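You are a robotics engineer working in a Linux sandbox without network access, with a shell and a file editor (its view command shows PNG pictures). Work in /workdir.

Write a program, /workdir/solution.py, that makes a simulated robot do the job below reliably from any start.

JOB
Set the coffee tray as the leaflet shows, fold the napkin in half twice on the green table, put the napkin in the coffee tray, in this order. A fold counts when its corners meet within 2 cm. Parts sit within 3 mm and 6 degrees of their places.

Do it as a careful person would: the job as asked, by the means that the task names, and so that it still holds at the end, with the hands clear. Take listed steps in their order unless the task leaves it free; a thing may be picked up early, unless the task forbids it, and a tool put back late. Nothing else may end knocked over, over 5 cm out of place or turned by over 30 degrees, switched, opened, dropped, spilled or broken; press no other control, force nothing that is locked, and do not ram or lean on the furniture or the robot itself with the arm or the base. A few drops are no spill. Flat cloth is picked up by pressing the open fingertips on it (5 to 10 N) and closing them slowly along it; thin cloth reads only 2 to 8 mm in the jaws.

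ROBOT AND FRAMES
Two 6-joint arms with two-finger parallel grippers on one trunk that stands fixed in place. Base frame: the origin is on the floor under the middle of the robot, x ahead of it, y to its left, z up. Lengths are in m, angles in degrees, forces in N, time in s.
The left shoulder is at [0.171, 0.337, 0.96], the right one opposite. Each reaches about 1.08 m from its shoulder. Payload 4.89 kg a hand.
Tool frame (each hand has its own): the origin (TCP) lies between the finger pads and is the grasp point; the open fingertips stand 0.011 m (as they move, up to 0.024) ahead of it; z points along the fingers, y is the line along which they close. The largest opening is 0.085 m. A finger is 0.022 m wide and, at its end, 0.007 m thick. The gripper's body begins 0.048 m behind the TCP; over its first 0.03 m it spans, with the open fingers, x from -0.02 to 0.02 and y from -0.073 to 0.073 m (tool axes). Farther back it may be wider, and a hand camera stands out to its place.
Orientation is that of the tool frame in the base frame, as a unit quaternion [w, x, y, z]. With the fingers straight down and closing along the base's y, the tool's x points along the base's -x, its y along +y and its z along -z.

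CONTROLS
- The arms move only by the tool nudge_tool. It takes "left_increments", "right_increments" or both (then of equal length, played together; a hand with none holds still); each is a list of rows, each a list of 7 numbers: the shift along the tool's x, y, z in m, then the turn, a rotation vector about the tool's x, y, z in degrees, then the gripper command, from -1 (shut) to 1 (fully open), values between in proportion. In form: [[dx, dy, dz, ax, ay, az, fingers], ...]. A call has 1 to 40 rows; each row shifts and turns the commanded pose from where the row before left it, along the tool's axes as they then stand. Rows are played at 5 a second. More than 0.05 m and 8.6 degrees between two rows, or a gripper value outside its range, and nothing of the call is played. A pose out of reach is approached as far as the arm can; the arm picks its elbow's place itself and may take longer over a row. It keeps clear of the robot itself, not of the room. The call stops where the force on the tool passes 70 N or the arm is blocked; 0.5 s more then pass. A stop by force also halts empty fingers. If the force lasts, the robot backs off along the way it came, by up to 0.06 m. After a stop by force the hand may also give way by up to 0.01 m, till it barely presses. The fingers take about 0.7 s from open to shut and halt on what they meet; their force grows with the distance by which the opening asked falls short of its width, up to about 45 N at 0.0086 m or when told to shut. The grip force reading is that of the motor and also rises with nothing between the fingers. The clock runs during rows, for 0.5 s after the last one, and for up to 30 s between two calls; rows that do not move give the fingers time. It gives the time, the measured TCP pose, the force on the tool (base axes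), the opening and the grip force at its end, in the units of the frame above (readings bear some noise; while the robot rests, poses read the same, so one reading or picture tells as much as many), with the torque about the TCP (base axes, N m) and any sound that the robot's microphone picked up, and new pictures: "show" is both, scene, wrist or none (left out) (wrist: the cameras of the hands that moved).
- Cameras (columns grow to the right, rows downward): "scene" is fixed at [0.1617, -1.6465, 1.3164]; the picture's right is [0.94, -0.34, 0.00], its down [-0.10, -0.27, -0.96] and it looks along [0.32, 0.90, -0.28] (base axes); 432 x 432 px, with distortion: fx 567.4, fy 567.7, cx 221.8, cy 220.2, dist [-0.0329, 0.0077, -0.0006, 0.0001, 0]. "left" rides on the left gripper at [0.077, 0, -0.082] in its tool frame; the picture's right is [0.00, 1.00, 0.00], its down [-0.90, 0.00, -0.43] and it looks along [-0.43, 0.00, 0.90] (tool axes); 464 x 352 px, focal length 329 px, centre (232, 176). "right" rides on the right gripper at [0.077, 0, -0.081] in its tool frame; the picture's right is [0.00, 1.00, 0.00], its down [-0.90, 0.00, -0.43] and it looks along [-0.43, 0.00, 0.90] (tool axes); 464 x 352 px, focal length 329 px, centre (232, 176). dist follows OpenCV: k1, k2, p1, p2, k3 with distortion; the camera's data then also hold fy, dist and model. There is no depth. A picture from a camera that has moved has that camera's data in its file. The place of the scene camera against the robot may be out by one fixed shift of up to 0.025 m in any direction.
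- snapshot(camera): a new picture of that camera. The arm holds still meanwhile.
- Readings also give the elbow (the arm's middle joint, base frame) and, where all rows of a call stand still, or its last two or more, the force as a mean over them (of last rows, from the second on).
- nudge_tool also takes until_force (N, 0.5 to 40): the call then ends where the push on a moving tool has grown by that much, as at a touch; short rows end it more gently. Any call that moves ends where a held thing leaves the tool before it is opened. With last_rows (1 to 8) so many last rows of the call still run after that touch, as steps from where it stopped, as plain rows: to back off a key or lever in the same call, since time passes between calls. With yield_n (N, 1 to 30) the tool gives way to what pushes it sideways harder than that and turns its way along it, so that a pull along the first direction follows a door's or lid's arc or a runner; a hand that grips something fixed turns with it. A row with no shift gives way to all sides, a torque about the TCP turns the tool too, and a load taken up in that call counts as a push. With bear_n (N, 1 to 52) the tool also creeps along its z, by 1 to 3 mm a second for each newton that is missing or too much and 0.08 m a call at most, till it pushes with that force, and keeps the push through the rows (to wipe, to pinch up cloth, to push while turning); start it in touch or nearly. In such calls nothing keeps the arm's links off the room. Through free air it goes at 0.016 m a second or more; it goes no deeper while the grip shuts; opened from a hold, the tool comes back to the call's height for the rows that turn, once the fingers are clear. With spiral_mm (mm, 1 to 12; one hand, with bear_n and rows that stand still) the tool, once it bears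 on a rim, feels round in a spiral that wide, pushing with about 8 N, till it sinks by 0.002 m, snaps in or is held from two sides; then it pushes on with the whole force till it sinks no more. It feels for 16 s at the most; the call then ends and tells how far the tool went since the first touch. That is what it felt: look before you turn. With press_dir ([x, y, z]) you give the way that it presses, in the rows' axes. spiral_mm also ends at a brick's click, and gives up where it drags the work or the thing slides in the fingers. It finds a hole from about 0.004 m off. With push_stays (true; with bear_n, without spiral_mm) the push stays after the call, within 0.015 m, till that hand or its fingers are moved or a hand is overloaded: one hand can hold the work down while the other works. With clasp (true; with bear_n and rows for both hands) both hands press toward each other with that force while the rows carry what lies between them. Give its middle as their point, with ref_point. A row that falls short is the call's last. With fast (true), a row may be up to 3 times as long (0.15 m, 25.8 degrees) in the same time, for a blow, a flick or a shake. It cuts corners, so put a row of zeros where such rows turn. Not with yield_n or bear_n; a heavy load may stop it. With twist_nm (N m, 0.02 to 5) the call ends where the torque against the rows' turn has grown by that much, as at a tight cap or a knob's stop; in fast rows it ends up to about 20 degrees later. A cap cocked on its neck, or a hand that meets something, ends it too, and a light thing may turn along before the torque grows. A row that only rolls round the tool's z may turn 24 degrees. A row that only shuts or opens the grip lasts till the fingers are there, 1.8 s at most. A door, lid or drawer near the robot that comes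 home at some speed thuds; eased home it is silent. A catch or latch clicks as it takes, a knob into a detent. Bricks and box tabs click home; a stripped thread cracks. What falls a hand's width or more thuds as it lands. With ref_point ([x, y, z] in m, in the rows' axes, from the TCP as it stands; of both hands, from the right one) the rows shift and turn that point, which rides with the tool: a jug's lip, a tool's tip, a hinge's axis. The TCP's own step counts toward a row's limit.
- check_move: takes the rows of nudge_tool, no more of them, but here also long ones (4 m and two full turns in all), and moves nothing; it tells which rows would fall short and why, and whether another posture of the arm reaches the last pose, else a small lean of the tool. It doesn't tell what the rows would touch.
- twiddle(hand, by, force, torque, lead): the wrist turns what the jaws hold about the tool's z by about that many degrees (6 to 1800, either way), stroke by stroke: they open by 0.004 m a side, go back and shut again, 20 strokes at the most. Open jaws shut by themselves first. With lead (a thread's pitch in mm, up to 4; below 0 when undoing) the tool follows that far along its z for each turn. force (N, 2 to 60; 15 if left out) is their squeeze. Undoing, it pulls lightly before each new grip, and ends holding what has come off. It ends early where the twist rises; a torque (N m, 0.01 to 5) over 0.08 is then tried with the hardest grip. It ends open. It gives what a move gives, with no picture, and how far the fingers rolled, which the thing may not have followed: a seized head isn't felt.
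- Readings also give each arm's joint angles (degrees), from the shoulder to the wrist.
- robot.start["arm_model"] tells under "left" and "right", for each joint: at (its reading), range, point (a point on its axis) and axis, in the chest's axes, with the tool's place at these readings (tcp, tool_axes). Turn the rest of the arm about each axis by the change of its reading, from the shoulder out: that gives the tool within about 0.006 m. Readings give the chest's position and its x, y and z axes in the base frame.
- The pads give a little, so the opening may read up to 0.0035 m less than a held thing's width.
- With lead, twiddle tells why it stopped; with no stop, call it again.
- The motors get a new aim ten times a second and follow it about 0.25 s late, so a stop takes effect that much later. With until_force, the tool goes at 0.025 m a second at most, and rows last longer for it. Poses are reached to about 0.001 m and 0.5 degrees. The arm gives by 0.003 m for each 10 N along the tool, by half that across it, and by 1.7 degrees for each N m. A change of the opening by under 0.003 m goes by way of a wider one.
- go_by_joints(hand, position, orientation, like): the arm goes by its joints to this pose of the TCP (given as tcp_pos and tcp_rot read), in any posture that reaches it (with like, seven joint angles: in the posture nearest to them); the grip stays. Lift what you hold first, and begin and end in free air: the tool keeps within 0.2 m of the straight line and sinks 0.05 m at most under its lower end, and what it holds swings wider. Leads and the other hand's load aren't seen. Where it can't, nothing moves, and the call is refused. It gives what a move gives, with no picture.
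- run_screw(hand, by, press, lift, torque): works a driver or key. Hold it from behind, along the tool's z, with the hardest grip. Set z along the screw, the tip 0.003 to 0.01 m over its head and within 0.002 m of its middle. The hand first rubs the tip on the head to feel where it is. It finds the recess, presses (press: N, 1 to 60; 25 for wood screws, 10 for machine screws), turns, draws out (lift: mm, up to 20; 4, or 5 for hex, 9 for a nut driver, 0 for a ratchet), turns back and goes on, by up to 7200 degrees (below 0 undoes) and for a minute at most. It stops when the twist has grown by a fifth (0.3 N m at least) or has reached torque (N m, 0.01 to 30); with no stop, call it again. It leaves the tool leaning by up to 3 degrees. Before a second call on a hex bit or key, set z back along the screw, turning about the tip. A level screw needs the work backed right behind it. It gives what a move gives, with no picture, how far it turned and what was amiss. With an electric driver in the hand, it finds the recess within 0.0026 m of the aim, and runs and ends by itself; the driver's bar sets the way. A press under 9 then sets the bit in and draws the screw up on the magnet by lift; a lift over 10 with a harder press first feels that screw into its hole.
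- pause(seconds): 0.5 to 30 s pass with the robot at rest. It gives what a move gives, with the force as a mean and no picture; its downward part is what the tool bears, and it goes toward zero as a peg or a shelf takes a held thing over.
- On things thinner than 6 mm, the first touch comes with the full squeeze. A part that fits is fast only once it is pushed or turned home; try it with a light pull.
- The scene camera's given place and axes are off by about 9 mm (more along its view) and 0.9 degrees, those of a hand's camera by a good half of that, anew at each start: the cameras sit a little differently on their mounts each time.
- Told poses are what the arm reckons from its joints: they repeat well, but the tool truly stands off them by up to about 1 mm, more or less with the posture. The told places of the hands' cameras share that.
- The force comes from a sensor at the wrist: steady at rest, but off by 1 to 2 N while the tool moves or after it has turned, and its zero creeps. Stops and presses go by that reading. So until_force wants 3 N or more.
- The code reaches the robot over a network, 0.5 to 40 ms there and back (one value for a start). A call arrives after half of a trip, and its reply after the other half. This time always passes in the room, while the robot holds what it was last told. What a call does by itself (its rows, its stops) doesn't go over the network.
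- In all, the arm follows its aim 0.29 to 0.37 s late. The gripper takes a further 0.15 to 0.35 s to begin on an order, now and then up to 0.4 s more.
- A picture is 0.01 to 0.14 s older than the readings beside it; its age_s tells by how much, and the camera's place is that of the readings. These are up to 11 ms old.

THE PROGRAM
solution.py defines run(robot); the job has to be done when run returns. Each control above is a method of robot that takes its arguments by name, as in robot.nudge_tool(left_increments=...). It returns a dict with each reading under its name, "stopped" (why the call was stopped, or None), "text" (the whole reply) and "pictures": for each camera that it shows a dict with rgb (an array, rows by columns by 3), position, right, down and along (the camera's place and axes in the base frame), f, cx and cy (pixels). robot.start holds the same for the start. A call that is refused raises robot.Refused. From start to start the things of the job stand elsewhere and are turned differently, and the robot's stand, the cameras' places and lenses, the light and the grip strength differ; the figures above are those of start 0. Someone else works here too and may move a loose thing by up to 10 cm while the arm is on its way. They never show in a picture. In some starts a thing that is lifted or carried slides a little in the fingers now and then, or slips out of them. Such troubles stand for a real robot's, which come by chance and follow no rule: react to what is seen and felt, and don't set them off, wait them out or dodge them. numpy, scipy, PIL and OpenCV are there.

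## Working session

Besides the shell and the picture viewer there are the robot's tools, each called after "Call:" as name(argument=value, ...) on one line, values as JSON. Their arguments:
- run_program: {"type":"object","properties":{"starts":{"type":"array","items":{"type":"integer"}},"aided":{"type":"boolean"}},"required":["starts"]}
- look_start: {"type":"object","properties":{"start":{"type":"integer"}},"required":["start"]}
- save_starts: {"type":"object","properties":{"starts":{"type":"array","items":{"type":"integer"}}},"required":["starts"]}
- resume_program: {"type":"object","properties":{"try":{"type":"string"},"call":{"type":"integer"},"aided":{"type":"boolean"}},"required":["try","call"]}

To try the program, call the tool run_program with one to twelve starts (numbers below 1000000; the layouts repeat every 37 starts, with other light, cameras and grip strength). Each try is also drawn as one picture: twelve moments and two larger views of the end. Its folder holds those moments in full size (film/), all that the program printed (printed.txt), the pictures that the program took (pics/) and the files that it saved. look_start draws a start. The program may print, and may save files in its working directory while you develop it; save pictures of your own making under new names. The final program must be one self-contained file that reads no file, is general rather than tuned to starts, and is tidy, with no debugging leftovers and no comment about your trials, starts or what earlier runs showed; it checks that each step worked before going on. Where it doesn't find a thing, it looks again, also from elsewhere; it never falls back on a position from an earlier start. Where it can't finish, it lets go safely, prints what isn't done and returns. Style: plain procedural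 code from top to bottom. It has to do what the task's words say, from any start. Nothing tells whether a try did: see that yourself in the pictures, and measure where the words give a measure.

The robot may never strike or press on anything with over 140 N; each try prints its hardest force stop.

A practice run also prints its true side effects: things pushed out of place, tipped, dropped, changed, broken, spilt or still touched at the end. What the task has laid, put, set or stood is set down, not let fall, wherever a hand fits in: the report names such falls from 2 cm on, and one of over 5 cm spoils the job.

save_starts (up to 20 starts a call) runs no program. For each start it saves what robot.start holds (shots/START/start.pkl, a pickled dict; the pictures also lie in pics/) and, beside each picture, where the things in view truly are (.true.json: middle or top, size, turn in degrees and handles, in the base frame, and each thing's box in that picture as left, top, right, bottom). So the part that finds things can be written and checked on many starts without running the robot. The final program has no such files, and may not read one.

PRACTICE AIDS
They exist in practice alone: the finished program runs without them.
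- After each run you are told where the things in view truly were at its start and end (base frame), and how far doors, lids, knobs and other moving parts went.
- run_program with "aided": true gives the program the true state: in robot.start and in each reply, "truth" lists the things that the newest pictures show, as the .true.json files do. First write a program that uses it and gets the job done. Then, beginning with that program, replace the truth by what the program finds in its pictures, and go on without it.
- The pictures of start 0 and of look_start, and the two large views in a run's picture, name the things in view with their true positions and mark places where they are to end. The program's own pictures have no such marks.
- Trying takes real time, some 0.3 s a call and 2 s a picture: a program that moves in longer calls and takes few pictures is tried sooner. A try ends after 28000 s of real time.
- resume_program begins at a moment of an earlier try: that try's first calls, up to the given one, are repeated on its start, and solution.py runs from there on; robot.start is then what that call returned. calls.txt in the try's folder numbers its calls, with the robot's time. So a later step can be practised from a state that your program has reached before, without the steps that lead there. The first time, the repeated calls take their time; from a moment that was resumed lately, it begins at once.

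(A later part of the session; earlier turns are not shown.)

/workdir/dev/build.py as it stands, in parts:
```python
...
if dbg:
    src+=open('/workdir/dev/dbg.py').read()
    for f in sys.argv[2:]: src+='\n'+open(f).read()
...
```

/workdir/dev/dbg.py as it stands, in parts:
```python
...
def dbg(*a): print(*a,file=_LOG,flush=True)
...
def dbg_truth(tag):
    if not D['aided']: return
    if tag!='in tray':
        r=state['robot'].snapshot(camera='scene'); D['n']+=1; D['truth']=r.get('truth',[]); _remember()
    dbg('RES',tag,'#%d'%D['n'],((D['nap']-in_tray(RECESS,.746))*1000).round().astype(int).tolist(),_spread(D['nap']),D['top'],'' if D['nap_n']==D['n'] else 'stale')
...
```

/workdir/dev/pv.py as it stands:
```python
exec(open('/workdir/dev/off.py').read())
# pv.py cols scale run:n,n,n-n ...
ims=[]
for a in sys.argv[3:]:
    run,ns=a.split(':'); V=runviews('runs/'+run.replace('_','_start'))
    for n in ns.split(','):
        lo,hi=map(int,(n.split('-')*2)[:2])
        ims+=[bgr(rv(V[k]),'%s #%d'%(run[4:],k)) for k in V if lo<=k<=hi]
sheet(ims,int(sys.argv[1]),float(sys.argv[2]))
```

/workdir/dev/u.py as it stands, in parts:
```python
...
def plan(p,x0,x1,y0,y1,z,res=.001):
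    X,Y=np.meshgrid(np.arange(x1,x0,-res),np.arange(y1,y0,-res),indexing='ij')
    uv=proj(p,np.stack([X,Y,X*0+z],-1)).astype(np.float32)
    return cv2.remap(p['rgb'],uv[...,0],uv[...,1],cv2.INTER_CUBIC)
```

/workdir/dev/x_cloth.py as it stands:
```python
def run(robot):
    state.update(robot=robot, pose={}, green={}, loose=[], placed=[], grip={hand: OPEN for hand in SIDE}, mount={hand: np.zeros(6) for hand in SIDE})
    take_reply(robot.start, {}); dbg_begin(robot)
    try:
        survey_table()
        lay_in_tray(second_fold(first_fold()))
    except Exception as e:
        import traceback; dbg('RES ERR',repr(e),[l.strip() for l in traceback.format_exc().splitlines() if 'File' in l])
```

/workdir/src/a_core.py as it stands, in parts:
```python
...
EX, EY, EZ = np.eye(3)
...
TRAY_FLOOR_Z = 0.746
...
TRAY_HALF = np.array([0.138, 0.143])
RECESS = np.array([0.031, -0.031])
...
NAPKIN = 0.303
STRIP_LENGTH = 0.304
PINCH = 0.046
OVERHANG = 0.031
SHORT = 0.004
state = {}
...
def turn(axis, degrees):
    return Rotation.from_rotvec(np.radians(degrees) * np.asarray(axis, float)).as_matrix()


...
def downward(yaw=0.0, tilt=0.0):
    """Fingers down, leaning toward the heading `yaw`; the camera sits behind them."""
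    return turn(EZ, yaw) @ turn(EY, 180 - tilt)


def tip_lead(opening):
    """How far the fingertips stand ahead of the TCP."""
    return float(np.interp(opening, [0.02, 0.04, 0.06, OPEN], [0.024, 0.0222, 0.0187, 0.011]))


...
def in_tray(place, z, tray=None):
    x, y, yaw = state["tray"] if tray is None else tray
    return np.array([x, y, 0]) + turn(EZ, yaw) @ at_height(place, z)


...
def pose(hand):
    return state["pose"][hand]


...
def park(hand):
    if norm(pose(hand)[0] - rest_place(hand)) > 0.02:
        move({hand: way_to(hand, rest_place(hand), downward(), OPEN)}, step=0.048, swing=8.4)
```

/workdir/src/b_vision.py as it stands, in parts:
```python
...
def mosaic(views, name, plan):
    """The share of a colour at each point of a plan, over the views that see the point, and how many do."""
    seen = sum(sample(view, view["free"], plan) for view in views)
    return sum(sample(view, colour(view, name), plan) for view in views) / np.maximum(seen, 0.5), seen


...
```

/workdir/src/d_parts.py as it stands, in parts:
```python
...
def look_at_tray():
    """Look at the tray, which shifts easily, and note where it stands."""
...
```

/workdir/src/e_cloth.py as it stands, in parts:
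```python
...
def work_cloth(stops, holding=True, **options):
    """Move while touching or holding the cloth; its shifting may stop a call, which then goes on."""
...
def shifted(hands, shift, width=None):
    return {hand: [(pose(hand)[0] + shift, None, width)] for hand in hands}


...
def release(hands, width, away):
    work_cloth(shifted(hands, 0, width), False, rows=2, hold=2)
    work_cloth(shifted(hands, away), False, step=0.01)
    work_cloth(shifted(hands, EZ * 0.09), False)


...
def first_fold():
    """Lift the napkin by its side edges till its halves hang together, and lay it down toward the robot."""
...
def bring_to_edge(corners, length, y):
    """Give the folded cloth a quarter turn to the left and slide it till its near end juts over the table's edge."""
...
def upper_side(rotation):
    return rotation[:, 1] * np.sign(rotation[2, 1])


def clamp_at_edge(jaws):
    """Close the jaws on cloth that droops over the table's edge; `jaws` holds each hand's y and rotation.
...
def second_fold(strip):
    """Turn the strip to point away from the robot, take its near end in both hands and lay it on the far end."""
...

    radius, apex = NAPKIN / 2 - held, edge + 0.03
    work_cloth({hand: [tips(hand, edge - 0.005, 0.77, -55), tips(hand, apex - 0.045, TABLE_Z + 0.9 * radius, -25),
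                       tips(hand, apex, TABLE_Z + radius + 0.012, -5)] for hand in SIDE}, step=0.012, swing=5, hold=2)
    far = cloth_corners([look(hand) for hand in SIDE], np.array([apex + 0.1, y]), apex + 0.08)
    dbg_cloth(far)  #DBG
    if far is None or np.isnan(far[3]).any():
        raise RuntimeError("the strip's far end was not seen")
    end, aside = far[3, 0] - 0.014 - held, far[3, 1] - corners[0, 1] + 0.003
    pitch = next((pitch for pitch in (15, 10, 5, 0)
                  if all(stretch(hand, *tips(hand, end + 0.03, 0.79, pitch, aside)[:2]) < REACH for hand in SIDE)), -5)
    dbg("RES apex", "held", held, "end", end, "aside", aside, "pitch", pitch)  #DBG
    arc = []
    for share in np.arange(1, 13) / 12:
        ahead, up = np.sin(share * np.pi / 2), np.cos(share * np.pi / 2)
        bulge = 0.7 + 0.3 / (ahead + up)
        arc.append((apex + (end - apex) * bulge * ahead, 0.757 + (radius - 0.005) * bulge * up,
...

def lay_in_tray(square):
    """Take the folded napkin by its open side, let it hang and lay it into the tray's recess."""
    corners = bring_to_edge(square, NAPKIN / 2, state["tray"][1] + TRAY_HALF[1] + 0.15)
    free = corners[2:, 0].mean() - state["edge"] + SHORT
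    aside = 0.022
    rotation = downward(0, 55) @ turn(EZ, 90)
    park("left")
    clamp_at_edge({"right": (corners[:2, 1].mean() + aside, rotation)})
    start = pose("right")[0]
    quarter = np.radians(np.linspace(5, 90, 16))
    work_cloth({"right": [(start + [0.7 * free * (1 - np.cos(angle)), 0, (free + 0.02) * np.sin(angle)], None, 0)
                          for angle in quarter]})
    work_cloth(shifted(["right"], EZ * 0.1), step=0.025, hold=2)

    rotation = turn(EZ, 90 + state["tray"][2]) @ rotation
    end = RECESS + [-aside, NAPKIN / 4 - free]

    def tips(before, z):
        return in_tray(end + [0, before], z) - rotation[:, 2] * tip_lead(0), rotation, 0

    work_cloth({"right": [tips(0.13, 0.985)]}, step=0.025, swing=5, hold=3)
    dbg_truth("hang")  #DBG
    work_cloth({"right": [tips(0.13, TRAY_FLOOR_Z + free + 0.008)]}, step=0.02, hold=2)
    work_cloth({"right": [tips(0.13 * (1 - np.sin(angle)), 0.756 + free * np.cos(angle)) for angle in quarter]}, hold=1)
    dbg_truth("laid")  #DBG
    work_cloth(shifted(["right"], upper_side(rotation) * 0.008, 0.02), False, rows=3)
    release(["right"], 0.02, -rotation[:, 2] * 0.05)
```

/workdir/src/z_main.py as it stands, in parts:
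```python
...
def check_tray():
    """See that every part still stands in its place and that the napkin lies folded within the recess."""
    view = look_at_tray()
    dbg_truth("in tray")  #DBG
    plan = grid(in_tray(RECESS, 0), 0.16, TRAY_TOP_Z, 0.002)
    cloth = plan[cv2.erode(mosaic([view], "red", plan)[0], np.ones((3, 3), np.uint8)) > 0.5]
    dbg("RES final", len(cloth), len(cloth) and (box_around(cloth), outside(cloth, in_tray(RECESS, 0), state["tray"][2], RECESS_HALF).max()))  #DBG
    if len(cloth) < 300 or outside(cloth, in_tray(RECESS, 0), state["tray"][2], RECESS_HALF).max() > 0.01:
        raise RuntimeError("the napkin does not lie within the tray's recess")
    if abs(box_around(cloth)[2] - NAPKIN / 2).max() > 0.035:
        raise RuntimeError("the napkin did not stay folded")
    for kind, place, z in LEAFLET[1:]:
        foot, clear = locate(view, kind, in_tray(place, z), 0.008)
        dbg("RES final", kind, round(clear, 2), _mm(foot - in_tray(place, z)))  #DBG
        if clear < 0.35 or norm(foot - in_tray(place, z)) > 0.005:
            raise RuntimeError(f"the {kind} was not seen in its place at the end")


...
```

Call:
run_program(starts=[0,3,13,16,17,2], aided=true)

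```text
start 0: the program ran to its end; ended at 633 s after 314 calls; force stops 0; side effects: none; picture: runs/029_start0/film.png
truly, at the start (base frame, m): coffee beaker middle [0.754, 0.403, 0.768], turned 151.0 degrees; coffee beaker middle [0.666, 0.142, 0.768], turned -98.0 degrees; coffee beaker middle [0.693, 0.317, 0.768], turned -30.0 degrees; sugar pot middle [0.793, 0.215, 0.763], turned 142.0 degrees; sugar pot lid middle [0.85, 0.357, 0.755], turned -86.0 degrees; milk carafe middle [0.934, 0.223, 0.783], turned 125.0 degrees; napkin middle [0.831, -0.041, 0.74], its own corners [[0.65, 0.086, 0.741], [0.702, -0.211, 0.741], [1.002, -0.164, 0.741], [0.949, 0.134, 0.741]], 100% lying open; green table top [0.935, -0.07, 0.74], turned -90.0 degrees; coffee tray top [0.791, -0.411, 0.746], turned -90.0 degrees; coffee tray middle [0.76, -0.38, 0.749], turned -90.0 degrees
truly, at the end (base frame, m): coffee beaker middle [0.652, -0.477, 0.774], turned 82.0 degrees; coffee beaker middle [0.649, -0.287, 0.774], turned -128.0 degrees; coffee beaker middle [0.65, -0.383, 0.774], turned -72.0 degrees; sugar pot middle [0.827, -0.272, 0.769], turned 85.0 degrees; sugar pot lid middle [0.827, -0.272, 0.8], turned 170.0 degrees; milk carafe middle [0.737, -0.273, 0.789], turned 28.0 degrees; napkin middle [0.783, -0.418, 0.758], its own corners [[0.718, -0.481, 0.755], [0.717, -0.472, 0.747], [0.711, -0.474, 0.747], [0.72, -0.479, 0.754]], 23% lying open; green table top [0.935, -0.07, 0.74], turned -90.0 degrees; coffee tray top [0.785, -0.411, 0.746], turned -89.0 degrees; coffee tray middle [0.754, -0.381, 0.749], turned -89.0 degrees
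Stopped because the napkin does not lie within the tray's recess. Not done: lay the napkin in the tray.

start 3: the program ran to its end; ended at 632 s after 311 calls; force stops 0; side effects: none; picture: runs/029_start3/film.png
truly, at the start (base frame, m): coffee beaker middle [0.668, 0.148, 0.768], turned -173.0 degrees; coffee beaker middle [0.815, 0.132, 0.768], turned 20.0 degrees; coffee beaker middle [0.705, 0.28, 0.768], turned 98.0 degrees; sugar pot middle [0.884, 0.322, 0.763], turned -67.0 degrees; sugar pot lid middle [0.781, 0.395, 0.755], turned 24.0 degrees; milk carafe middle [0.936, 0.145, 0.783], turned -100.0 degrees; napkin middle [0.822, -0.111, 0.74], its own corners [[0.656, 0.036, 0.741], [0.675, -0.266, 0.741], [0.978, -0.253, 0.741], [0.959, 0.049, 0.741]], 100% lying open; green table top [0.935, -0.12, 0.74], turned -90.0 degrees; coffee tray top [0.791, -0.461, 0.746], turned -90.0 degrees; coffee tray middle [0.76, -0.43, 0.749], turned -90.0 degrees
truly, at the end (base frame, m): coffee beaker middle [0.668, -0.335, 0.774], turned 151.0 degrees; coffee beaker middle [0.663, -0.429, 0.774], turned -17.0 degrees; coffee beaker middle [0.661, -0.525, 0.774], turned 51.0 degrees; sugar pot middle [0.846, -0.327, 0.769], turned -129.0 degrees; sugar pot lid middle [0.845, -0.327, 0.8], turned -37.0 degrees; milk carafe middle [0.756, -0.325, 0.789], turned -149.0 degrees; napkin middle [0.793, -0.477, 0.755], its own corners [[0.725, -0.541, 0.749], [0.725, -0.533, 0.747], [0.719, -0.535, 0.747], [0.724, -0.535, 0.748]], 23% lying open; green table top [0.935, -0.12, 0.74], turned -90.0 degrees; coffee tray top [0.797, -0.465, 0.746], turned -92.0 degrees; coffee tray middle [0.767, -0.433, 0.749], turned -92.0 degrees
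Stopped because the napkin does not lie within the tray's recess. Not done: lay the napkin in the tray.

start 13: the program ran to its end; ended at 354 s after 200 calls; force stops 0; side effects: none; picture: runs/029_start13/film.png
truly, at the start (base frame, m): coffee beaker middle [0.805, 0.554, 0.768], turned 17.0 degrees; coffee beaker middle [0.903, 0.3, 0.768], turned 43.0 degrees; coffee beaker middle [0.845, 0.413, 0.768], turned -146.0 degrees; sugar pot middle [0.923, 0.576, 0.763], turned -163.0 degrees; sugar pot lid middle [0.763, 0.245, 0.755], turned 52.0 degrees; milk carafe middle [0.99, 0.397, 0.783], turned -138.0 degrees; napkin middle [0.919, 0.057, 0.74], its own corners [[0.767, 0.219, 0.741], [0.758, -0.083, 0.741], [1.061, -0.098, 0.741], [1.071, 0.204, 0.741]], 100% lying open; green table top [1.035, 0.03, 0.74], turned -90.0 degrees; coffee tray top [0.891, -0.311, 0.746], turned -90.0 degrees; coffee tray middle [0.86, -0.28, 0.749], turned -90.0 degrees
truly, at the end (base frame, m): coffee beaker middle [0.805, 0.554, 0.768], turned 17.0 degrees; coffee beaker middle [0.765, 0.042, 0.764], turned 41.0 degrees; coffee beaker middle [0.845, 0.413, 0.768], turned -146.0 degrees; sugar pot middle [0.934, -0.171, 0.769], turned 151.0 degrees; sugar pot lid middle [0.934, -0.17, 0.8], turned 25.0 degrees; milk carafe middle [0.843, -0.17, 0.789], turned -180.0 degrees; napkin middle [0.919, 0.057, 0.74], its own corners [[0.767, 0.219, 0.741], [0.758, -0.083, 0.741], [1.061, -0.098, 0.741], [1.071, 0.204, 0.741]], 100% lying open; green table top [1.035, 0.03, 0.74], turned -90.0 degrees; coffee tray top [0.89, -0.31, 0.746], turned -90.0 degrees
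Stopped because the beaker cannot be reached. Not done: set the coffee tray, fold the napkin twice, lay the napkin in the tray.

start 16: the program ran to its end; ended at 589 s after 297 calls; force stops 0; side effects: none; picture: runs/029_start16/film.png
truly, at the start (base frame, m): coffee beaker middle [0.671, 0.115, 0.768], turned -148.0 degrees; coffee beaker middle [0.768, 0.236, 0.768], turned -69.0 degrees; coffee beaker middle [0.833, 0.432, 0.768], turned 7.0 degrees; sugar pot middle [0.941, 0.336, 0.763], turned 56.0 degrees; sugar pot lid middle [0.676, 0.401, 0.755], turned -100.0 degrees; milk carafe middle [0.867, 0.164, 0.783], turned 28.0 degrees; napkin middle [0.764, -0.097, 0.74], its own corners [[0.629, 0.079, 0.741], [0.59, -0.221, 0.741], [0.89, -0.266, 0.741], [0.929, 0.034, 0.741]], 100% lying open; green table top [0.935, -0.12, 0.74], turned -90.0 degrees; coffee tray top [0.791, -0.461, 0.746], turned -90.0 degrees; coffee tray middle [0.76, -0.43, 0.749], turned -90.0 degrees
truly, at the end (base frame, m): coffee beaker middle [0.656, -0.335, 0.774], turned 179.0 degrees; coffee beaker middle [0.655, -0.43, 0.774], turned -113.0 degrees; coffee beaker middle [0.656, -0.525, 0.774], turned -66.0 degrees; sugar pot middle [0.834, -0.322, 0.769], turned 47.0 degrees; sugar pot lid middle [0.834, -0.322, 0.8], turned -112.0 degrees; milk carafe middle [0.744, -0.323, 0.789], turned 32.0 degrees; napkin middle [0.789, -0.475, 0.757], its own corners [[0.723, -0.535, 0.747], [0.725, -0.524, 0.749], [0.719, -0.531, 0.747], [0.722, -0.529, 0.749]], 22% lying open; green table top [0.935, -0.12, 0.74], turned -90.0 degrees; coffee tray top [0.79, -0.462, 0.746], turned -90.0 degrees; coffee tray middle [0.759, -0.431, 0.749],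 turned -90.0 degrees
Stopped because the napkin does not lie within the tray's recess. Not done: lay the napkin in the tray.

start 17: the program ran to its end; ended at 665 s after 341 calls; force stops 0; side effects: none; picture: runs/029_start17/film.png
truly, at the start (base frame, m): coffee beaker middle [0.673, 0.361, 0.768], turned 173.0 degrees; coffee beaker middle [0.914, 0.311, 0.768], turned -24.0 degrees; coffee beaker middle [0.779, 0.413, 0.768], turned 6.0 degrees; sugar pot middle [0.791, 0.557, 0.763], turned -179.0 degrees; sugar pot lid middle [0.697, 0.588, 0.755], turned -37.0 degrees; milk carafe middle [0.781, 0.331, 0.783], turned 75.0 degrees; napkin middle [0.787, 0.087, 0.74], its own corners [[0.627, 0.241, 0.741], [0.633, -0.061, 0.741], [0.937, -0.061, 0.741], [0.931, 0.241, 0.741]], 100% lying open; green table top [0.935, 0.08, 0.74], turned -90.0 degrees; coffee tray top [0.791, -0.261, 0.746], turned -90.0 degrees; coffee tray middle [0.76, -0.23, 0.749], turned -90.0 degrees
truly, at the end (base frame, m): coffee beaker middle [0.66, -0.139, 0.774], turned 139.0 degrees; coffee beaker middle [0.661, -0.329, 0.774], turned -83.0 degrees; coffee beaker middle [0.66, -0.234, 0.774], turned -41.0 degrees; sugar pot middle [0.838, -0.124, 0.769], turned 136.0 degrees; sugar pot lid middle [0.838, -0.124, 0.8], turned -127.0 degrees; milk carafe middle [0.748, -0.125, 0.789], turned 91.0 degrees; napkin middle [0.79, -0.28, 0.757], its own corners [[0.728, -0.35, 0.747], [0.726, -0.332, 0.748], [0.719, -0.343, 0.747], [0.727, -0.344, 0.749]], 22% lying open; green table top [0.935, 0.08, 0.74], turned -90.0 degrees; coffee tray top [0.794, -0.263, 0.746], turned -90.0 degrees
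Stopped because the napkin does not lie within the tray's recess. Not done: lay the napkin in the tray.

start 2: the program ran to its end; ended at 633 s after 330 calls; force stops 0; side effects: none; picture: runs/029_start2/film.png
truly, at the start (base frame, m): coffee beaker middle [0.773, 0.38, 0.768], turned 50.0 degrees; coffee beaker middle [0.731, 0.297, 0.768], turned 147.0 degrees; coffee beaker middle [0.885, 0.443, 0.768], turned -74.0 degrees; sugar pot middle [0.983, 0.382, 0.763], turned -176.0 degrees; sugar pot lid middle [0.85, 0.247, 0.755], turned 75.0 degrees; milk carafe middle [0.776, 0.462, 0.783], turned -116.0 degrees; napkin middle [0.806, 0.041, 0.74], its own corners [[0.644, 0.192, 0.741], [0.655, -0.11, 0.741], [0.958, -0.105, 0.741], [0.947, 0.198, 0.741]], 100% lying open; green table top [0.985, 0.03, 0.74], turned -90.0 degrees; coffee tray top [0.841, -0.311, 0.746], turned -90.0 degrees; coffee tray middle [0.81, -0.28, 0.749], turned -90.0 degrees
truly, at the end (base frame, m): coffee beaker middle [0.709, -0.284, 0.774], turned 10.0 degrees; coffee beaker middle [0.71, -0.189, 0.774], turned 129.0 degrees; coffee beaker middle [0.711, -0.379, 0.774], turned -134.0 degrees; sugar pot middle [0.889, -0.176, 0.769], turned 144.0 degrees; sugar pot lid middle [0.889, -0.176, 0.8], turned 40.0 degrees; milk carafe middle [0.797, -0.176, 0.789], turned 153.0 degrees; napkin middle [0.841, -0.33, 0.758], its own corners [[0.772, -0.394, 0.771], [0.787, -0.391, 0.752], [0.769, -0.388, 0.759], [0.771, -0.388, 0.767]], 23% lying open; green table top [0.985, 0.03, 0.74], turned -90.0 degrees; coffee tray top [0.844, -0.314, 0.746], turned -90.0 degrees
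Stopped because the napkin does not lie within the tray's recess. Not done: lay the napkin in the tray.
```

```bash
cd /workdir; for s in 0 3 13 16 17 2; do echo == $s; cat runs/029_start$s/printed.txt | tail -3; grep RES runs/029_start$s/log.txt | grep "ERR\|LOST\|SLID\|again\|not there\|stranger\|final\|in tray\|check\|press\|spiral" | cut -c1-200; done
```

```text
== 0
Stopped because the napkin does not lie within the tray's recess. Not done: lay the napkin in the tray.
RES LOST sugar pot [0.8081 0.0307 0.7833] stopped in row 14 (right hand): the held thing left the tool; the commanded pose is now the measured one
RES found again sugar pot 0.7858839025907008 [0.8055 0.0821 0.74  ]
RES spiral sugar pot -1.0 None
RES press sugar pot 0.4 [-0.4, 0.3, 1.6] stopped in row 10 (right hand): the force on the tool changed by as much as was asked; the commanded pose now lies on the row's line, as far along as the tool 
RES check sugar pot 0.73 [0.4, 0.1, 0.0]
RES spiral lid 0.6 stopped in row 5 (right hand): it sank and bears again, or is held from two sides; the commanded pose is now the measured one
RES press lid -0.5 [-1.4, 0.4, 11.6] None
RES check lid 0.69 [2.2, -0.8, 0.0]
RES spiral carafe -1.0 stopped in row 5 (right hand): it sank and bears again, or is held from two sides; the commanded pose is now the measured one
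RES press carafe 0.7 [0.2, -0.2, 0.5] stopped in row 10 (right hand): the force on the tool changed by as much as was asked; the commanded pose now lies on the row's line, as far along as the tool got
RES check carafe 0.86 [1.3, 1.9, 0.0]
RES check beaker 0.89 [-0.8, 1.6, 0.0]
RES press beaker 0.5 [0.4, 0.1, 1.2] stopped in row 10 (right hand): the force on the tool changed by as much as was asked; the commanded pose now lies on the row's line, as far along as the tool got
RES check beaker 0.9 [-1.1, 0.1, 0.0]
RES check beaker 0.9 [-0.5, 0.7, 0.0]
RES in tray #312 [[-65, -70, 9], [-66, -61, 1], [-72, -63, 1], [-63, -68, 8]] 13 0.778 
RES final 288 ((array([ 0.7735, -0.4153]), 1.5074163675308228, array([0.1078, 0.1222])), np.float64(-0.03418724634560312))
RES ERR the napkin does not lie within the tray's recess
== 3
Stopped because the napkin does not lie within the tray's recess. Not done: lay the napkin in the tray.
RES LOST sugar pot [ 0.6789 -0.0597  0.7819] stopped in row 11 (right hand): the held thing left the tool; the commanded pose is now the measured one
RES found again sugar pot 0.7167438284541556 [ 0.6492 -0.0145  0.74  ]
RES spiral sugar pot -0.6 None
RES press sugar pot 0.9 [-1.2, 0.7, 1.8] stopped in row 10 (right hand): the force on the tool changed by as much as was asked; the commanded pose now lies on the row's line, as far along as the tool 
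RES check sugar pot 0.83 [-1.1, -0.5, 0.0]
RES spiral lid -2.6 None
RES press lid -0.1 [-2.4, -0.1, 11.3] None
RES check lid 0.8 [1.6, 1.9, 0.0]
RES spiral carafe 0.3 stopped in row 5 (right hand): it sank and bears again, or is held from two sides; the commanded pose is now the measured one
RES press carafe 1.3 [-1.0, 0.6, 0.0] stopped in row 10 (right hand): the force on the tool changed by as much as was asked; the commanded pose now lies on the row's line, as far along as the tool got
RES check carafe 0.83 [-1.1, -2.0, 0.0]
RES check beaker 0.85 [1.0, -2.9, 0.0]
RES spiral beaker 0.4 stopped in row 5 (right hand): it sank and bears again, or is held from two sides; the commanded pose is now the measured one
RES press beaker 0.8 [-1.0, -0.4, 1.7] stopped in row 10 (right hand): the force on the tool changed by as much as was asked; the commanded pose now lies on the row's line, as far along as the tool go
RES check beaker 0.89 [-1.1, 0.1, 0.0]
RES check beaker 0.9 [-0.2, -0.8, 0.0]
RES in tray #309 [[-72, -74, 3], [-72, -66, 1], [-78, -68, 1], [-73, -68, 2]] 9 0.777 
RES final 282 ((array([ 0.7833, -0.4789]), -1.0809478759765625, array([0.1109, 0.1182])), np.float64(-0.0286032874927582))
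RES ERR the napkin does not lie within the tray's recess
== 13
Stopped because the beaker cannot be reached. Not done: set the coffee tray, fold the napkin twice, lay the napkin in the tray.
RES LOST sugar pot [0.7149 0.3243 0.7819] None
RES found again sugar pot 0.817851905805249 [0.7099 0.3286 0.74  ]
RES spiral sugar pot 0.5 stopped in row 5 (right hand): it sank and bears again, or is held from two sides; the commanded pose is now the measured one
RES press sugar pot -1.5 [-1.1, 1.2, 7.0] None
RES check sugar pot 0.84 [0.7, -0.8, 0.0]
RES check lid 0.75 [3.1, 0.4, 0.0]
RES check carafe 0.86 [1.0, 1.9, 0.0]
RES LOST beaker [0.7338 0.0328 0.7833] stopped in row 15 (right hand): the held thing left the tool; the commanded pose is now the measured one
RES ERR the beaker cannot be reached
== 16
Stopped because the napkin does not lie within the tray's recess. Not done: lay the napkin in the tray.
RES check sugar pot 0.83 [0.7, 1.0, 0.0]
RES check lid 0.78 [2.2, 1.3, 0.0]
RES spiral carafe -0.3 stopped in row 5 (right hand): it sank and bears again, or is held from two sides; the commanded pose is now the measured one
RES press carafe 1.0 [-0.1, -0.4, 0.8] stopped in row 10 (right hand): the force on the tool changed by as much as was asked; the commanded pose now lies on the row's line, as far along as the tool go
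RES check carafe 0.84 [0.4, 1.6, 0.0]
RES check beaker 0.86 [0.4, -1.4, 0.0]
RES check beaker 0.9 [-1.1, 1.0, 0.0]
RES check beaker 0.9 [-0.8, 0.7, 0.0]
RES in tray #295 [[-68, -74, 1], [-66, -63, 3], [-72, -70, 1], [-69, -68, 3]] 11 0.781 
RES final 211 ((array([ 0.7812, -0.4701]), 1.6365562677383423, array([0.1077, 0.1161])), np.float64(-0.0340024198294349))
RES ERR the napkin does not lie within the tray's recess
== 17
Stopped because the napkin does not lie within the tray's recess. Not done: lay the napkin in the tray.
RES check sugar pot 0.81 [1.0, -0.2, 0.0]
RES found again lid 0.837752830248666 [0.6873 0.2999 0.74  ]
RES press lid -1.1 [-2.2, -1.4, 9.3] None
RES check lid 0.72 [-0.2, 0.4, 0.0]
RES check carafe 0.87 [1.9, 1.6, 0.0]
RES check beaker 0.87 [0.7, -3.2, 0.0]
RES check beaker 0.9 [-0.2, -0.5, 0.0]
RES check beaker 0.9 [-0.2, -1.1, 0.0]
RES in tray #339 [[-66, -85, 1], [-68, -67, 2], [-75, -78, 1], [-67, -79, 3]] 18 0.782 
RES final 186 ((array([ 0.7808, -0.2809]), 3.9005208015441895, array([0.1062, 0.1183])), np.float64(-0.025207929520033423))
RES ERR the napkin does not lie within the tray's recess
== 2
Stopped because the napkin does not lie within the tray's recess. Not done: lay the napkin in the tray.
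RES check sugar pot 0.8 [0.4, -0.5, 0.0]
RES check lid 0.72 [0.7, -0.8, 0.0]
RES spiral carafe 0.2 stopped in row 5 (right hand): it sank and bears again, or is held from two sides; the commanded pose is now the measured one
RES press carafe 1.1 [-0.7, 0.5, 1.5] stopped in row 10 (right hand): the force on the tool changed by as much as was asked; the commanded pose now lies on the row's line, as far along as the tool got
RES check carafe 0.83 [0.1, 1.3, 0.0]
RES LOST beaker [0.7317 0.2967 0.782 ] None
RES found again beaker 0.8235525196986743 [0.7432 0.2895 0.74  ]
RES check beaker 0.86 [1.0, -3.2, 0.0]
RES spiral beaker -1.0 stopped in row 5 (right hand): it sank and bears again, or is held from two sides; the commanded pose is now the measured one
RES press beaker 0.7 [0.1, -0.2, 1.7] stopped in row 10 (right hand): the force on the tool changed by as much as was asked; the commanded pose now lies on the row's line, as far along as the tool got
RES check beaker 0.89 [-1.1, 0.1, 0.0]
RES check beaker 0.9 [0.1, -0.8, 0.0]
RES in tray #328 [[-73, -79, 25], [-58, -76, 6], [-76, -73, 13], [-74, -73, 21]] 24 0.776 
RES final 223 ((array([ 0.84  , -0.3324]), -3.1221237182617188, array([0.1151, 0.1365])), np.float64(-0.021175183432071795))
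RES ERR the napkin does not lie within the tray's recess
```

```bash
cd /workdir; for s in 0 3 16 17 2; do echo == $s; grep RES runs/029_start$s/log.txt | sed -n '/RES pinch/,$p' | grep -v "bear\|final" | cut -c1-230 | tail -10; done;  python dev/pv.py 3 1.3 029_0:312 029_3:309 029_16:295 029_17:339 029_2:328,311
```

```text
== 0
RES cloth #281 ([[110, 56], [110, -76], [218, -96], [207, 59]], [132, 109, 155, 97]) true ([[28, 53, 158], [203, 57, 1], [208, 58, 1], [29, 52, 157]], 239, 0.898)
RES apex held 0.029105573361923764 end 0.7367942204311076 aside 0.004977801453115366 pitch 15
RES cloth #288 ([[54, 69], [62, -91], [215, -94], [209, 60]], [160, 153, 155, 155]) true ([[198, 60, 3], [205, 57, 1], [210, 58, 2], [199, 59, 2]], 12, 0.776)
RES cloth #295 ([[5, -10], [5, -165], [112, -162], [126, -7]], [155, 107, 156, 121]) true ([[-25, -23, -9], [-19, -16, -13], [-20, -10, -13], [-23, -22, -9]], 14, 0.773)
RES at edge [-1.8, -1.1, 0.0] 1.4
RES clamp [0.0035] [[1.4, 0.2, 5.2]]
RES hang #303 [[-68, 65, 251], [-72, 66, 243], [-77, 64, 244], [-67, 67, 248]] 11 1.004 
RES laid #306 [[-63, -66, 24], [-53, -74, 8], [-72, -68, 15], [-62, -64, 21]] 21 0.778 
RES in tray #312 [[-65, -70, 9], [-66, -61, 1], [-72, -63, 1], [-63, -68, 8]] 13 0.778 
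RES ERR the napkin does not lie within the tray's recess
== 3
RES cloth #278 ([[110, 58], [110, -74], [216, -91], [208, 61]], [132, 107, 152, 98]) true ([[27, 54, 165], [202, 59, 1], [206, 59, 1], [28, 52, 161]], 243, 0.905)
RES apex held 0.027949074721554834 end 0.7409238104494323 aside 0.00932044852700353 pitch 15
RES cloth #285 ([[54, 68], [66, -90], [215, -94], [207, 66]], [158, 149, 160, 153]) true ([[199, 66, 3], [204, 59, 1], [208, 59, 2], [200, 63, 2]], 11, 0.772)
RES cloth #292 ([[5, -69], [5, -223], [114, -217], [127, -69]], [154, 109, 149, 122]) true ([[-29, -75, -11], [-20, -71, -13], [-20, -67, -12], [-26, -75, -10]], 12, 0.769)
RES at edge [-0.2, -3.9, 0.0] 1.5
RES clamp [0.004] [[0.6, 0.9, 3.2]]
RES hang #300 [[-69, 60, 253], [-25, 47, 220], [-75, 62, 239], [-69, 64, 250]] 57 1.002 
RES laid #303 [[-72, -67, 29], [-64, -70, 1], [-72, -69, 1], [-73, -65, 22]] 29 0.776 
RES in tray #309 [[-72, -74, 3], [-72, -66, 1], [-78, -68, 1], [-73, -68, 2]] 9 0.777 
RES ERR the napkin does not lie within the tray's recess
== 16
RES cloth #264 ([[110, 54], [110, -77], [216, -102], [210, 57]], [132, 109, 159, 100]) true ([[28, 53, 162], [204, 56, 1], [209, 56, 1], [29, 52, 159]], 242, 0.902)
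RES apex held 0.028935752078134258 end 0.7426880434721309 aside 0.0033637883089335354 pitch 15
RES cloth #271 ([[55, 65], [69, -94], [219, -94], [210, 62]], [159, 150, 156, 155]) true ([[203, 59, 3], [204, 56, 1], [209, 57, 2], [204, 56, 3]], 6, 0.772)
RES cloth #278 ([[5, -63], [5, -216], [117, -211], [128, -61]], [153, 112, 150, 124]) true ([[-25, -69, -7], [-20, -68, -11], [-20, -62, -11], [-22, -68, -6]], 9, 0.772)
RES at edge [2.0, -3.0, 0.0] 1.5
RES clamp [0.0036] [[3.6, -0.3, -2.5]]
RES hang #286 [[-72, 64, 253], [-66, 56, 232], [-69, 53, 232], [-68, 61, 244]] 24 0.999 
RES laid #289 [[-71, -66, 26], [-65, -65, 12], [-74, -69, 16], [-69, -63, 23]] 15 0.78 
RES in tray #295 [[-68, -74, 1], [-66, -63, 3], [-72, -70, 1], [-69, -68, 3]] 11 0.781 
RES ERR the napkin does not lie within the tray's recess
== 17
RES cloth #307 ([[110, 186], [110, 56], [220, 36], [209, 189]], [130, 111, 153, 99]) true ([[28, 184, 159], [204, 189, 1], [209, 189, 2], [29, 181, 159]], 240, 0.899)
RES apex held 0.02988578667689501 end 0.7401898821427845 aside 0.006356002280917564 pitch 15
RES cloth #314 ([[54, 197], [66, 38], [218, 38], [209, 195]], [160, 152, 157, 155]) true ([[200, 193, 3], [205, 189, 1], [209, 190, 2], [202, 189, 3]], 10, 0.771)
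RES cloth #322 ([[5, 134], [5, -20], [118, -15], [127, 136]], [154, 113, 151, 122]) true ([[-27, 127, -8], [-20, 132, -12], [-21, 136, -11], [-23, 128, -8]], 11, 0.772)
RES at edge [1.7, -2.1, 0.0] 1.6
RES clamp [0.0032] [[2.0, 0.3, 5.5]]
RES hang #330 [[-71, 58, 255], [-24, 44, 221], [-75, 54, 239], [-70, 60, 249]] 60 1.001 
RES laid #333 [[-69, -71, 28], [-68, -66, 10], [-76, -71, 17], [-69, -69, 23]] 19 0.781 
RES in tray #339 [[-66, -85, 1], [-68, -67, 2], [-75, -78, 1], [-67, -79, 3]] 18 0.782 
RES ERR the napkin does not lie within the tray's recess
== 2
RES cloth #297 ([[110, 133], [110, 2], [219, -16], [209, 137]], [131, 111, 154, 99]) true ([[28, 129, 162], [203, 135, 1], [207, 136, 1], [29, 127, 161]], 241, 0.902)
RES apex held 0.027921784876802302 end 0.793470591858476 aside 0.011255959112373533 pitch 10
RES cloth #304 ([[56, 143], [76, -16], [219, -17], [211, 145]], [160, 143, 162, 155]) true ([[201, 144, 2], [204, 135, 1], [209, 135, 1], [204, 140, 2]], 12, 0.772)
RES cloth #311 ([[5, 79], [5, -75], [117, -71], [130, 76]], [154, 112, 148, 125]) true ([[-29, 74, -10], [-17, 77, -12], [-18, 81, -11], [-25, 77, -8]], 13, 0.768)
RES at edge [2.7, -6.5, 0.0] 0.4
RES clamp [0.0035] [[4.4, 3.5, 3.8]]
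RES hang #319 [[-72, 56, 256], [-41, 44, 217], [-72, 54, 228], [-74, 58, 249]] 51 1.006 
RES laid #322 [[-71, -73, 30], [-61, -73, 10], [-75, -71, 12], [-74, -70, 20]] 22 0.779 
RES in tray #328 [[-73, -79, 25], [-58, -76, 6], [-76, -73, 13], [-74, -73, 21]] 24 0.776 
RES ERR the napkin does not lie within the tray's recess
```

View /workdir/dev/m.png

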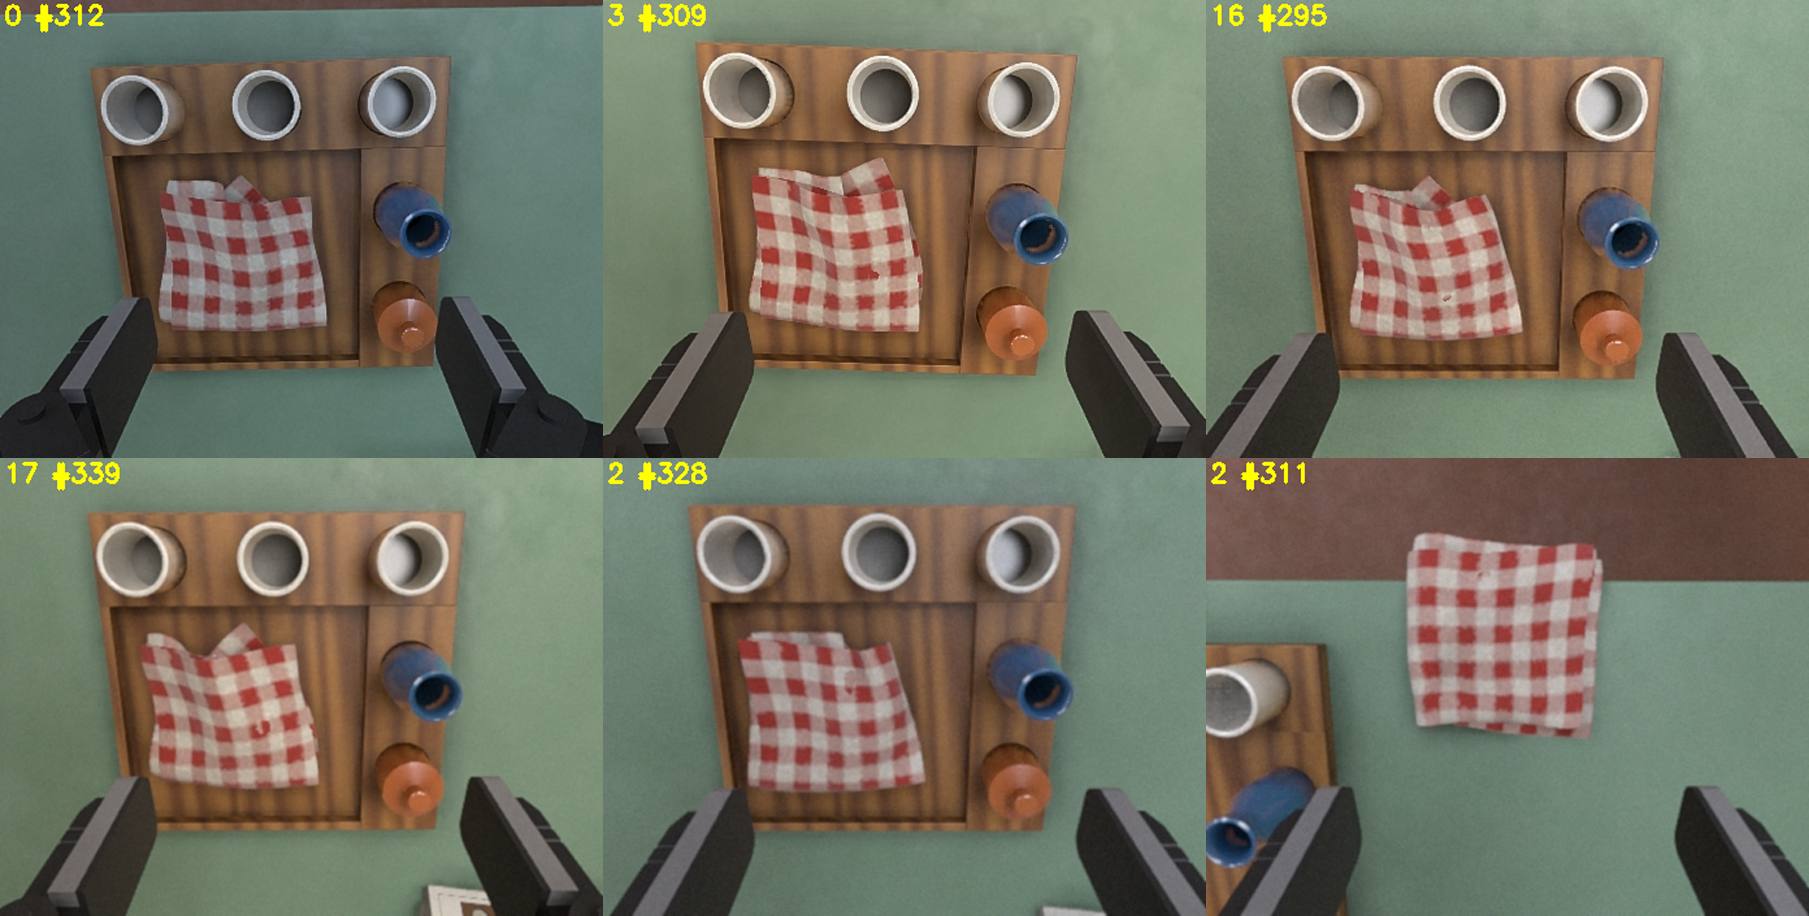

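```bash
cd /workdir; python - <<'EOF'
p='src/e_cloth.py'; s=open(p).read()
s=s.replace("end, aside = far[3, 0] - 0.014 - held, far[3, 1] - corners[0, 1] + 0.003","end, aside = far[3, 0] - 0.010 - held, far[3, 1] - corners[0, 1] - 0.001")
a=s.index('def lay_in_tray')
s=s[:a]+'''def lay_in_tray(square):
    """Take the folded napkin by its open side, let it hang and lay it into the tray's recess."""
    corners = bring_to_edge(square, SQUARE_LENGTH, state["tray"][1] + TRAY_HALF[1] + 0.15)
    free = corners[2:, 0].mean() - state["edge"] + SHORT
    aside = 0.026
    park("left")
    clamp_at_edge({"right": (corners[:2, 1].mean() + aside, downward(0, 55) @ turn(EZ, 90))})
    start = pose("right")[0] + pose("right")[1][:, 2] * tip_lead(0)

    def tips(point, yaw, tilt):
        rotation = downward(yaw, tilt) @ turn(EZ, 90)
        return point - rotation[:, 2] * tip_lead(0), rotation, 0

    quarter = np.radians(np.linspace(5, 90, 16))
    work_cloth({"right": [tips(start + [0.7 * free * (1 - np.cos(angle)), 0, (free + 0.02) * np.sin(angle)],
                               0, 55 - 35 * angle / quarter[-1]) for angle in quarter]})
    work_cloth(shifted(["right"], EZ * 0.11), step=0.025, hold=2)

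    def over_recess(before, z, tilt):
        return tips(in_tray(RECESS + [-aside, before - 0.053], z), 90 + state["tray"][2], tilt)

    work_cloth({"right": [over_recess(0.135, 0.985, 20)]}, step=0.025, swing=5, hold=3)
    dbg_truth("hang")  #DBG
    work_cloth({"right": [over_recess(0.135, TRAY_FLOOR_Z + free + 0.005, 20)]}, step=0.02, hold=2)
    dbg_side()  #DBG
    work_cloth({"right": [over_recess(0.135 * share, 0.754 + (free - 0.003) * share, 60 - 40 * share)
                          for share in np.linspace(0.95, 0, 20)]}, hold=1)
    dbg_truth("laid")  #DBG
    rotation = pose("right")[1]
    work_cloth(shifted(["right"], upper_side(rotation) * 0.008, 0.02), False, rows=3)
    release(["right"], 0.02, -rotation[:, 2] * 0.05)
'''
open(p,'w').write(s)
p='src/a_core.py'; s=open(p).read()
s=s.replace("STRIP_LENGTH = 0.304\n","STRIP_LENGTH = 0.304\nSQUARE_LENGTH = 0.145\n")
open(p,'w').write(s)
p='src/z_main.py'; s=open(p).read()
s=s.replace('''cloth = plan[cv2.erode(mosaic([view], "red", plan)[0], np.ones((3, 3), np.uint8)) > 0.5]''','''cloth = plan[cv2.morphologyEx(mosaic([view], "red", plan)[0], cv2.MORPH_OPEN, np.ones((3, 3), np.uint8)) > 0.5]''').replace("len(cloth) < 300","len(cloth) < 200")
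open(p,'w').write(s)
s=open('dev/x_cloth.py').read().replace("        lay_in_tray(second_fold(first_fold()))\n","        lay_in_tray(second_fold(first_fold()))\n        look_at_tray(); dbg_truth('in tray')\n"); open('dev/x_cloth.py','w').write(s)
open('dev/dbg.py','a').write("def dbg_side(): dbg_truth('low')\n")
EOF
python dev/build.py dbg dev/x_cloth.py; for f in $(grep -l "RES LOST" runs/*/log.txt); do echo $f; grep RES $f | grep -B3 -A1 "LOST" | grep "found\|LOST" | cut -c1-130; done; cat dev/x_drop.py; grep -h "carried" runs/02[349]*/log.txt | awk '{print $3}' | sort -n | uniq -c | tr '\n' ';'
```

```text
1364 lines
runs/022_start13/log.txt
RES found left sugar pot [0.9235 0.5741] fit 1.00 plan [ 0.018 10.118  0.   ] err [0.5, -1.9]
RES LOST sugar pot stopped in row 7 (left hand): the held thing left the tool; the commanded pose is now the measured one
RES found left beaker [0.8468 0.4107] fit 1.00 plan [ 0.018 -0.605  0.   ] err [1.8, -2.3]
RES LOST beaker stopped in row 5 (left hand): the held thing left the tool; the commanded pose is now the measured one
RES LOST beaker stopped in row 8 (left hand): the held thing left the tool; the commanded pose is now the measured one
runs/022_start3/log.txt
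RES found left sugar pot [0.8848 0.3229] fit 1.00 plan [ 0.018 -6.701  0.   ] err [0.8, 0.9]
RES LOST sugar pot stopped in row 7 (left hand): the held thing left the tool; the commanded pose is now the measured one
runs/024_start2/log.txt
RES found right beaker [0.731 0.297] fit 1.00 plan [ 0.012 46.924 21.   ] err [0.0, 0.0]
RES LOST beaker [0.731 0.297 0.782] None
RES found left beaker [0.773 0.38 ] fit 1.00 plan [ 0.016 46.874  0.   ] err [0.0, 0.0]
runs/029_start0/log.txt
RES found right sugar pot [0.7921 0.2153] fit 0.81 plan [ 0.011 60.775 21.   ] err [-0.9, 0.3]
RES LOST sugar pot [0.8081 0.0307 0.7833] stopped in row 14 (right hand): the held thing left the tool; the commanded pose is now 
RES found again sugar pot 0.7858839025907008 [0.8055 0.0821 0.74  ]
runs/029_start13/log.txt
RES found right sugar pot [0.7148 0.3244] fit 0.86 plan [ 0.011 58.489 21.   ] err [-0.2, 3.4]
RES LOST sugar pot [0.7149 0.3243 0.7819] None
RES found again sugar pot 0.817851905805249 [0.7099 0.3286 0.74  ]
RES found right beaker [0.7151 0.2196] fit 0.89 plan [ 0.016 44.101  7.   ] err [0.1, 3.6]
RES LOST beaker [0.7338 0.0328 0.7833] stopped in row 15 (right hand): the held thing left the tool; the commanded pose is now the
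runs/029_start2/log.txt
RES found right beaker [0.7317 0.2967] fit 0.88 plan [ 0.012 46.958 21.   ] err [0.7, -0.3]
RES LOST beaker [0.7317 0.2967 0.782 ] None
RES found again beaker 0.8235525196986743 [0.7432 0.2895 0.74  ]
runs/029_start3/log.txt
RES found right sugar pot [0.6128 0.0491] fit 0.81 plan [ 0.018 40.216  0.   ] err [-1.2, -0.9]
RES LOST sugar pot [ 0.6789 -0.0597  0.7819] stopped in row 11 (right hand): the held thing left the tool; the commanded pose is n
RES found again sugar pot 0.7167438284541556 [ 0.6492 -0.0145  0.74  ]
def locate(view,kind,foot):
    t=_near(foot,kind)
    return (at_height(t['centre'],foot[2]),1.) if t else (foot,0)
def find_dropped(hand,part,here):
    look_at(hand,at_height(here,.76),.3); t=_near(here,part['kind']); part['foot']=on_ground(np.array(t['centre']))
    look_at(hand,at_height(here,.76),.3,40)
def run(robot):
    state.update(robot=robot, pose={}, green={}, loose=[], placed=[], grip={hand: OPEN for hand in SIDE}, mount={hand: np.zeros(6) for hand in SIDE})
    take_reply(robot.start, {}); dbg_begin(robot); D['always']=True
    try:
        survey_table(); survey_parts(); rs=np.random.RandomState(int(abs(state['tray'][1])*1e5))
        m=state['napkin'][0]
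        spots=[at_height(m+[-.07,-.07],0),at_height(m+[-.07,.07],0),in_tray((.06,-.06),0),in_tray((-.06,-.05),0),at_height(m+[.04,-.12],0),in_tray((.03,.05),0)]
        rs.shuffle(spots)
        for part,spot in zip(list(state['loose']),spots):
            if plan_pick('right',part) is None: hand_over(part)
            tilt=pick('right',part)
            if tilt is None: continue
            foot=on_ground(spot); plan=plan_hold('right',part['kind'],foot,(tilt,),obstacles(part),.014)
            if carry('right',part,foot,downward(plan[1],tilt)) is None: continue
            set_down('right',part); dbg('RES put',part['kind'],foot,D['n'])
            for k in range(2): look_at('right',at_height(foot,.76)+[*rs.uniform(-.04,.04,2),0],.3,40*k)
            plan=plan_pick('right',part); R=downward(*plan[1:])
            move({'right': way_to('right', hold_position(part['kind'], part["foot"], R) + EZ * 0.09, R, OPEN)}, hold=1); look('right')
        for y in (-.0,-.15,-.3,-.45): look_at('right',np.array([state['edge']+.2,y,.74]),.42,0,-5)
        set_tray()
    except Exception as e:
        import traceback; dbg('RES ERR',repr(e),traceback.format_exc().splitlines()[-5:])
    321 0.0;      3 3.5;      1 4.0;      2 5.5;      1 7.5;      1 14.0;
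```

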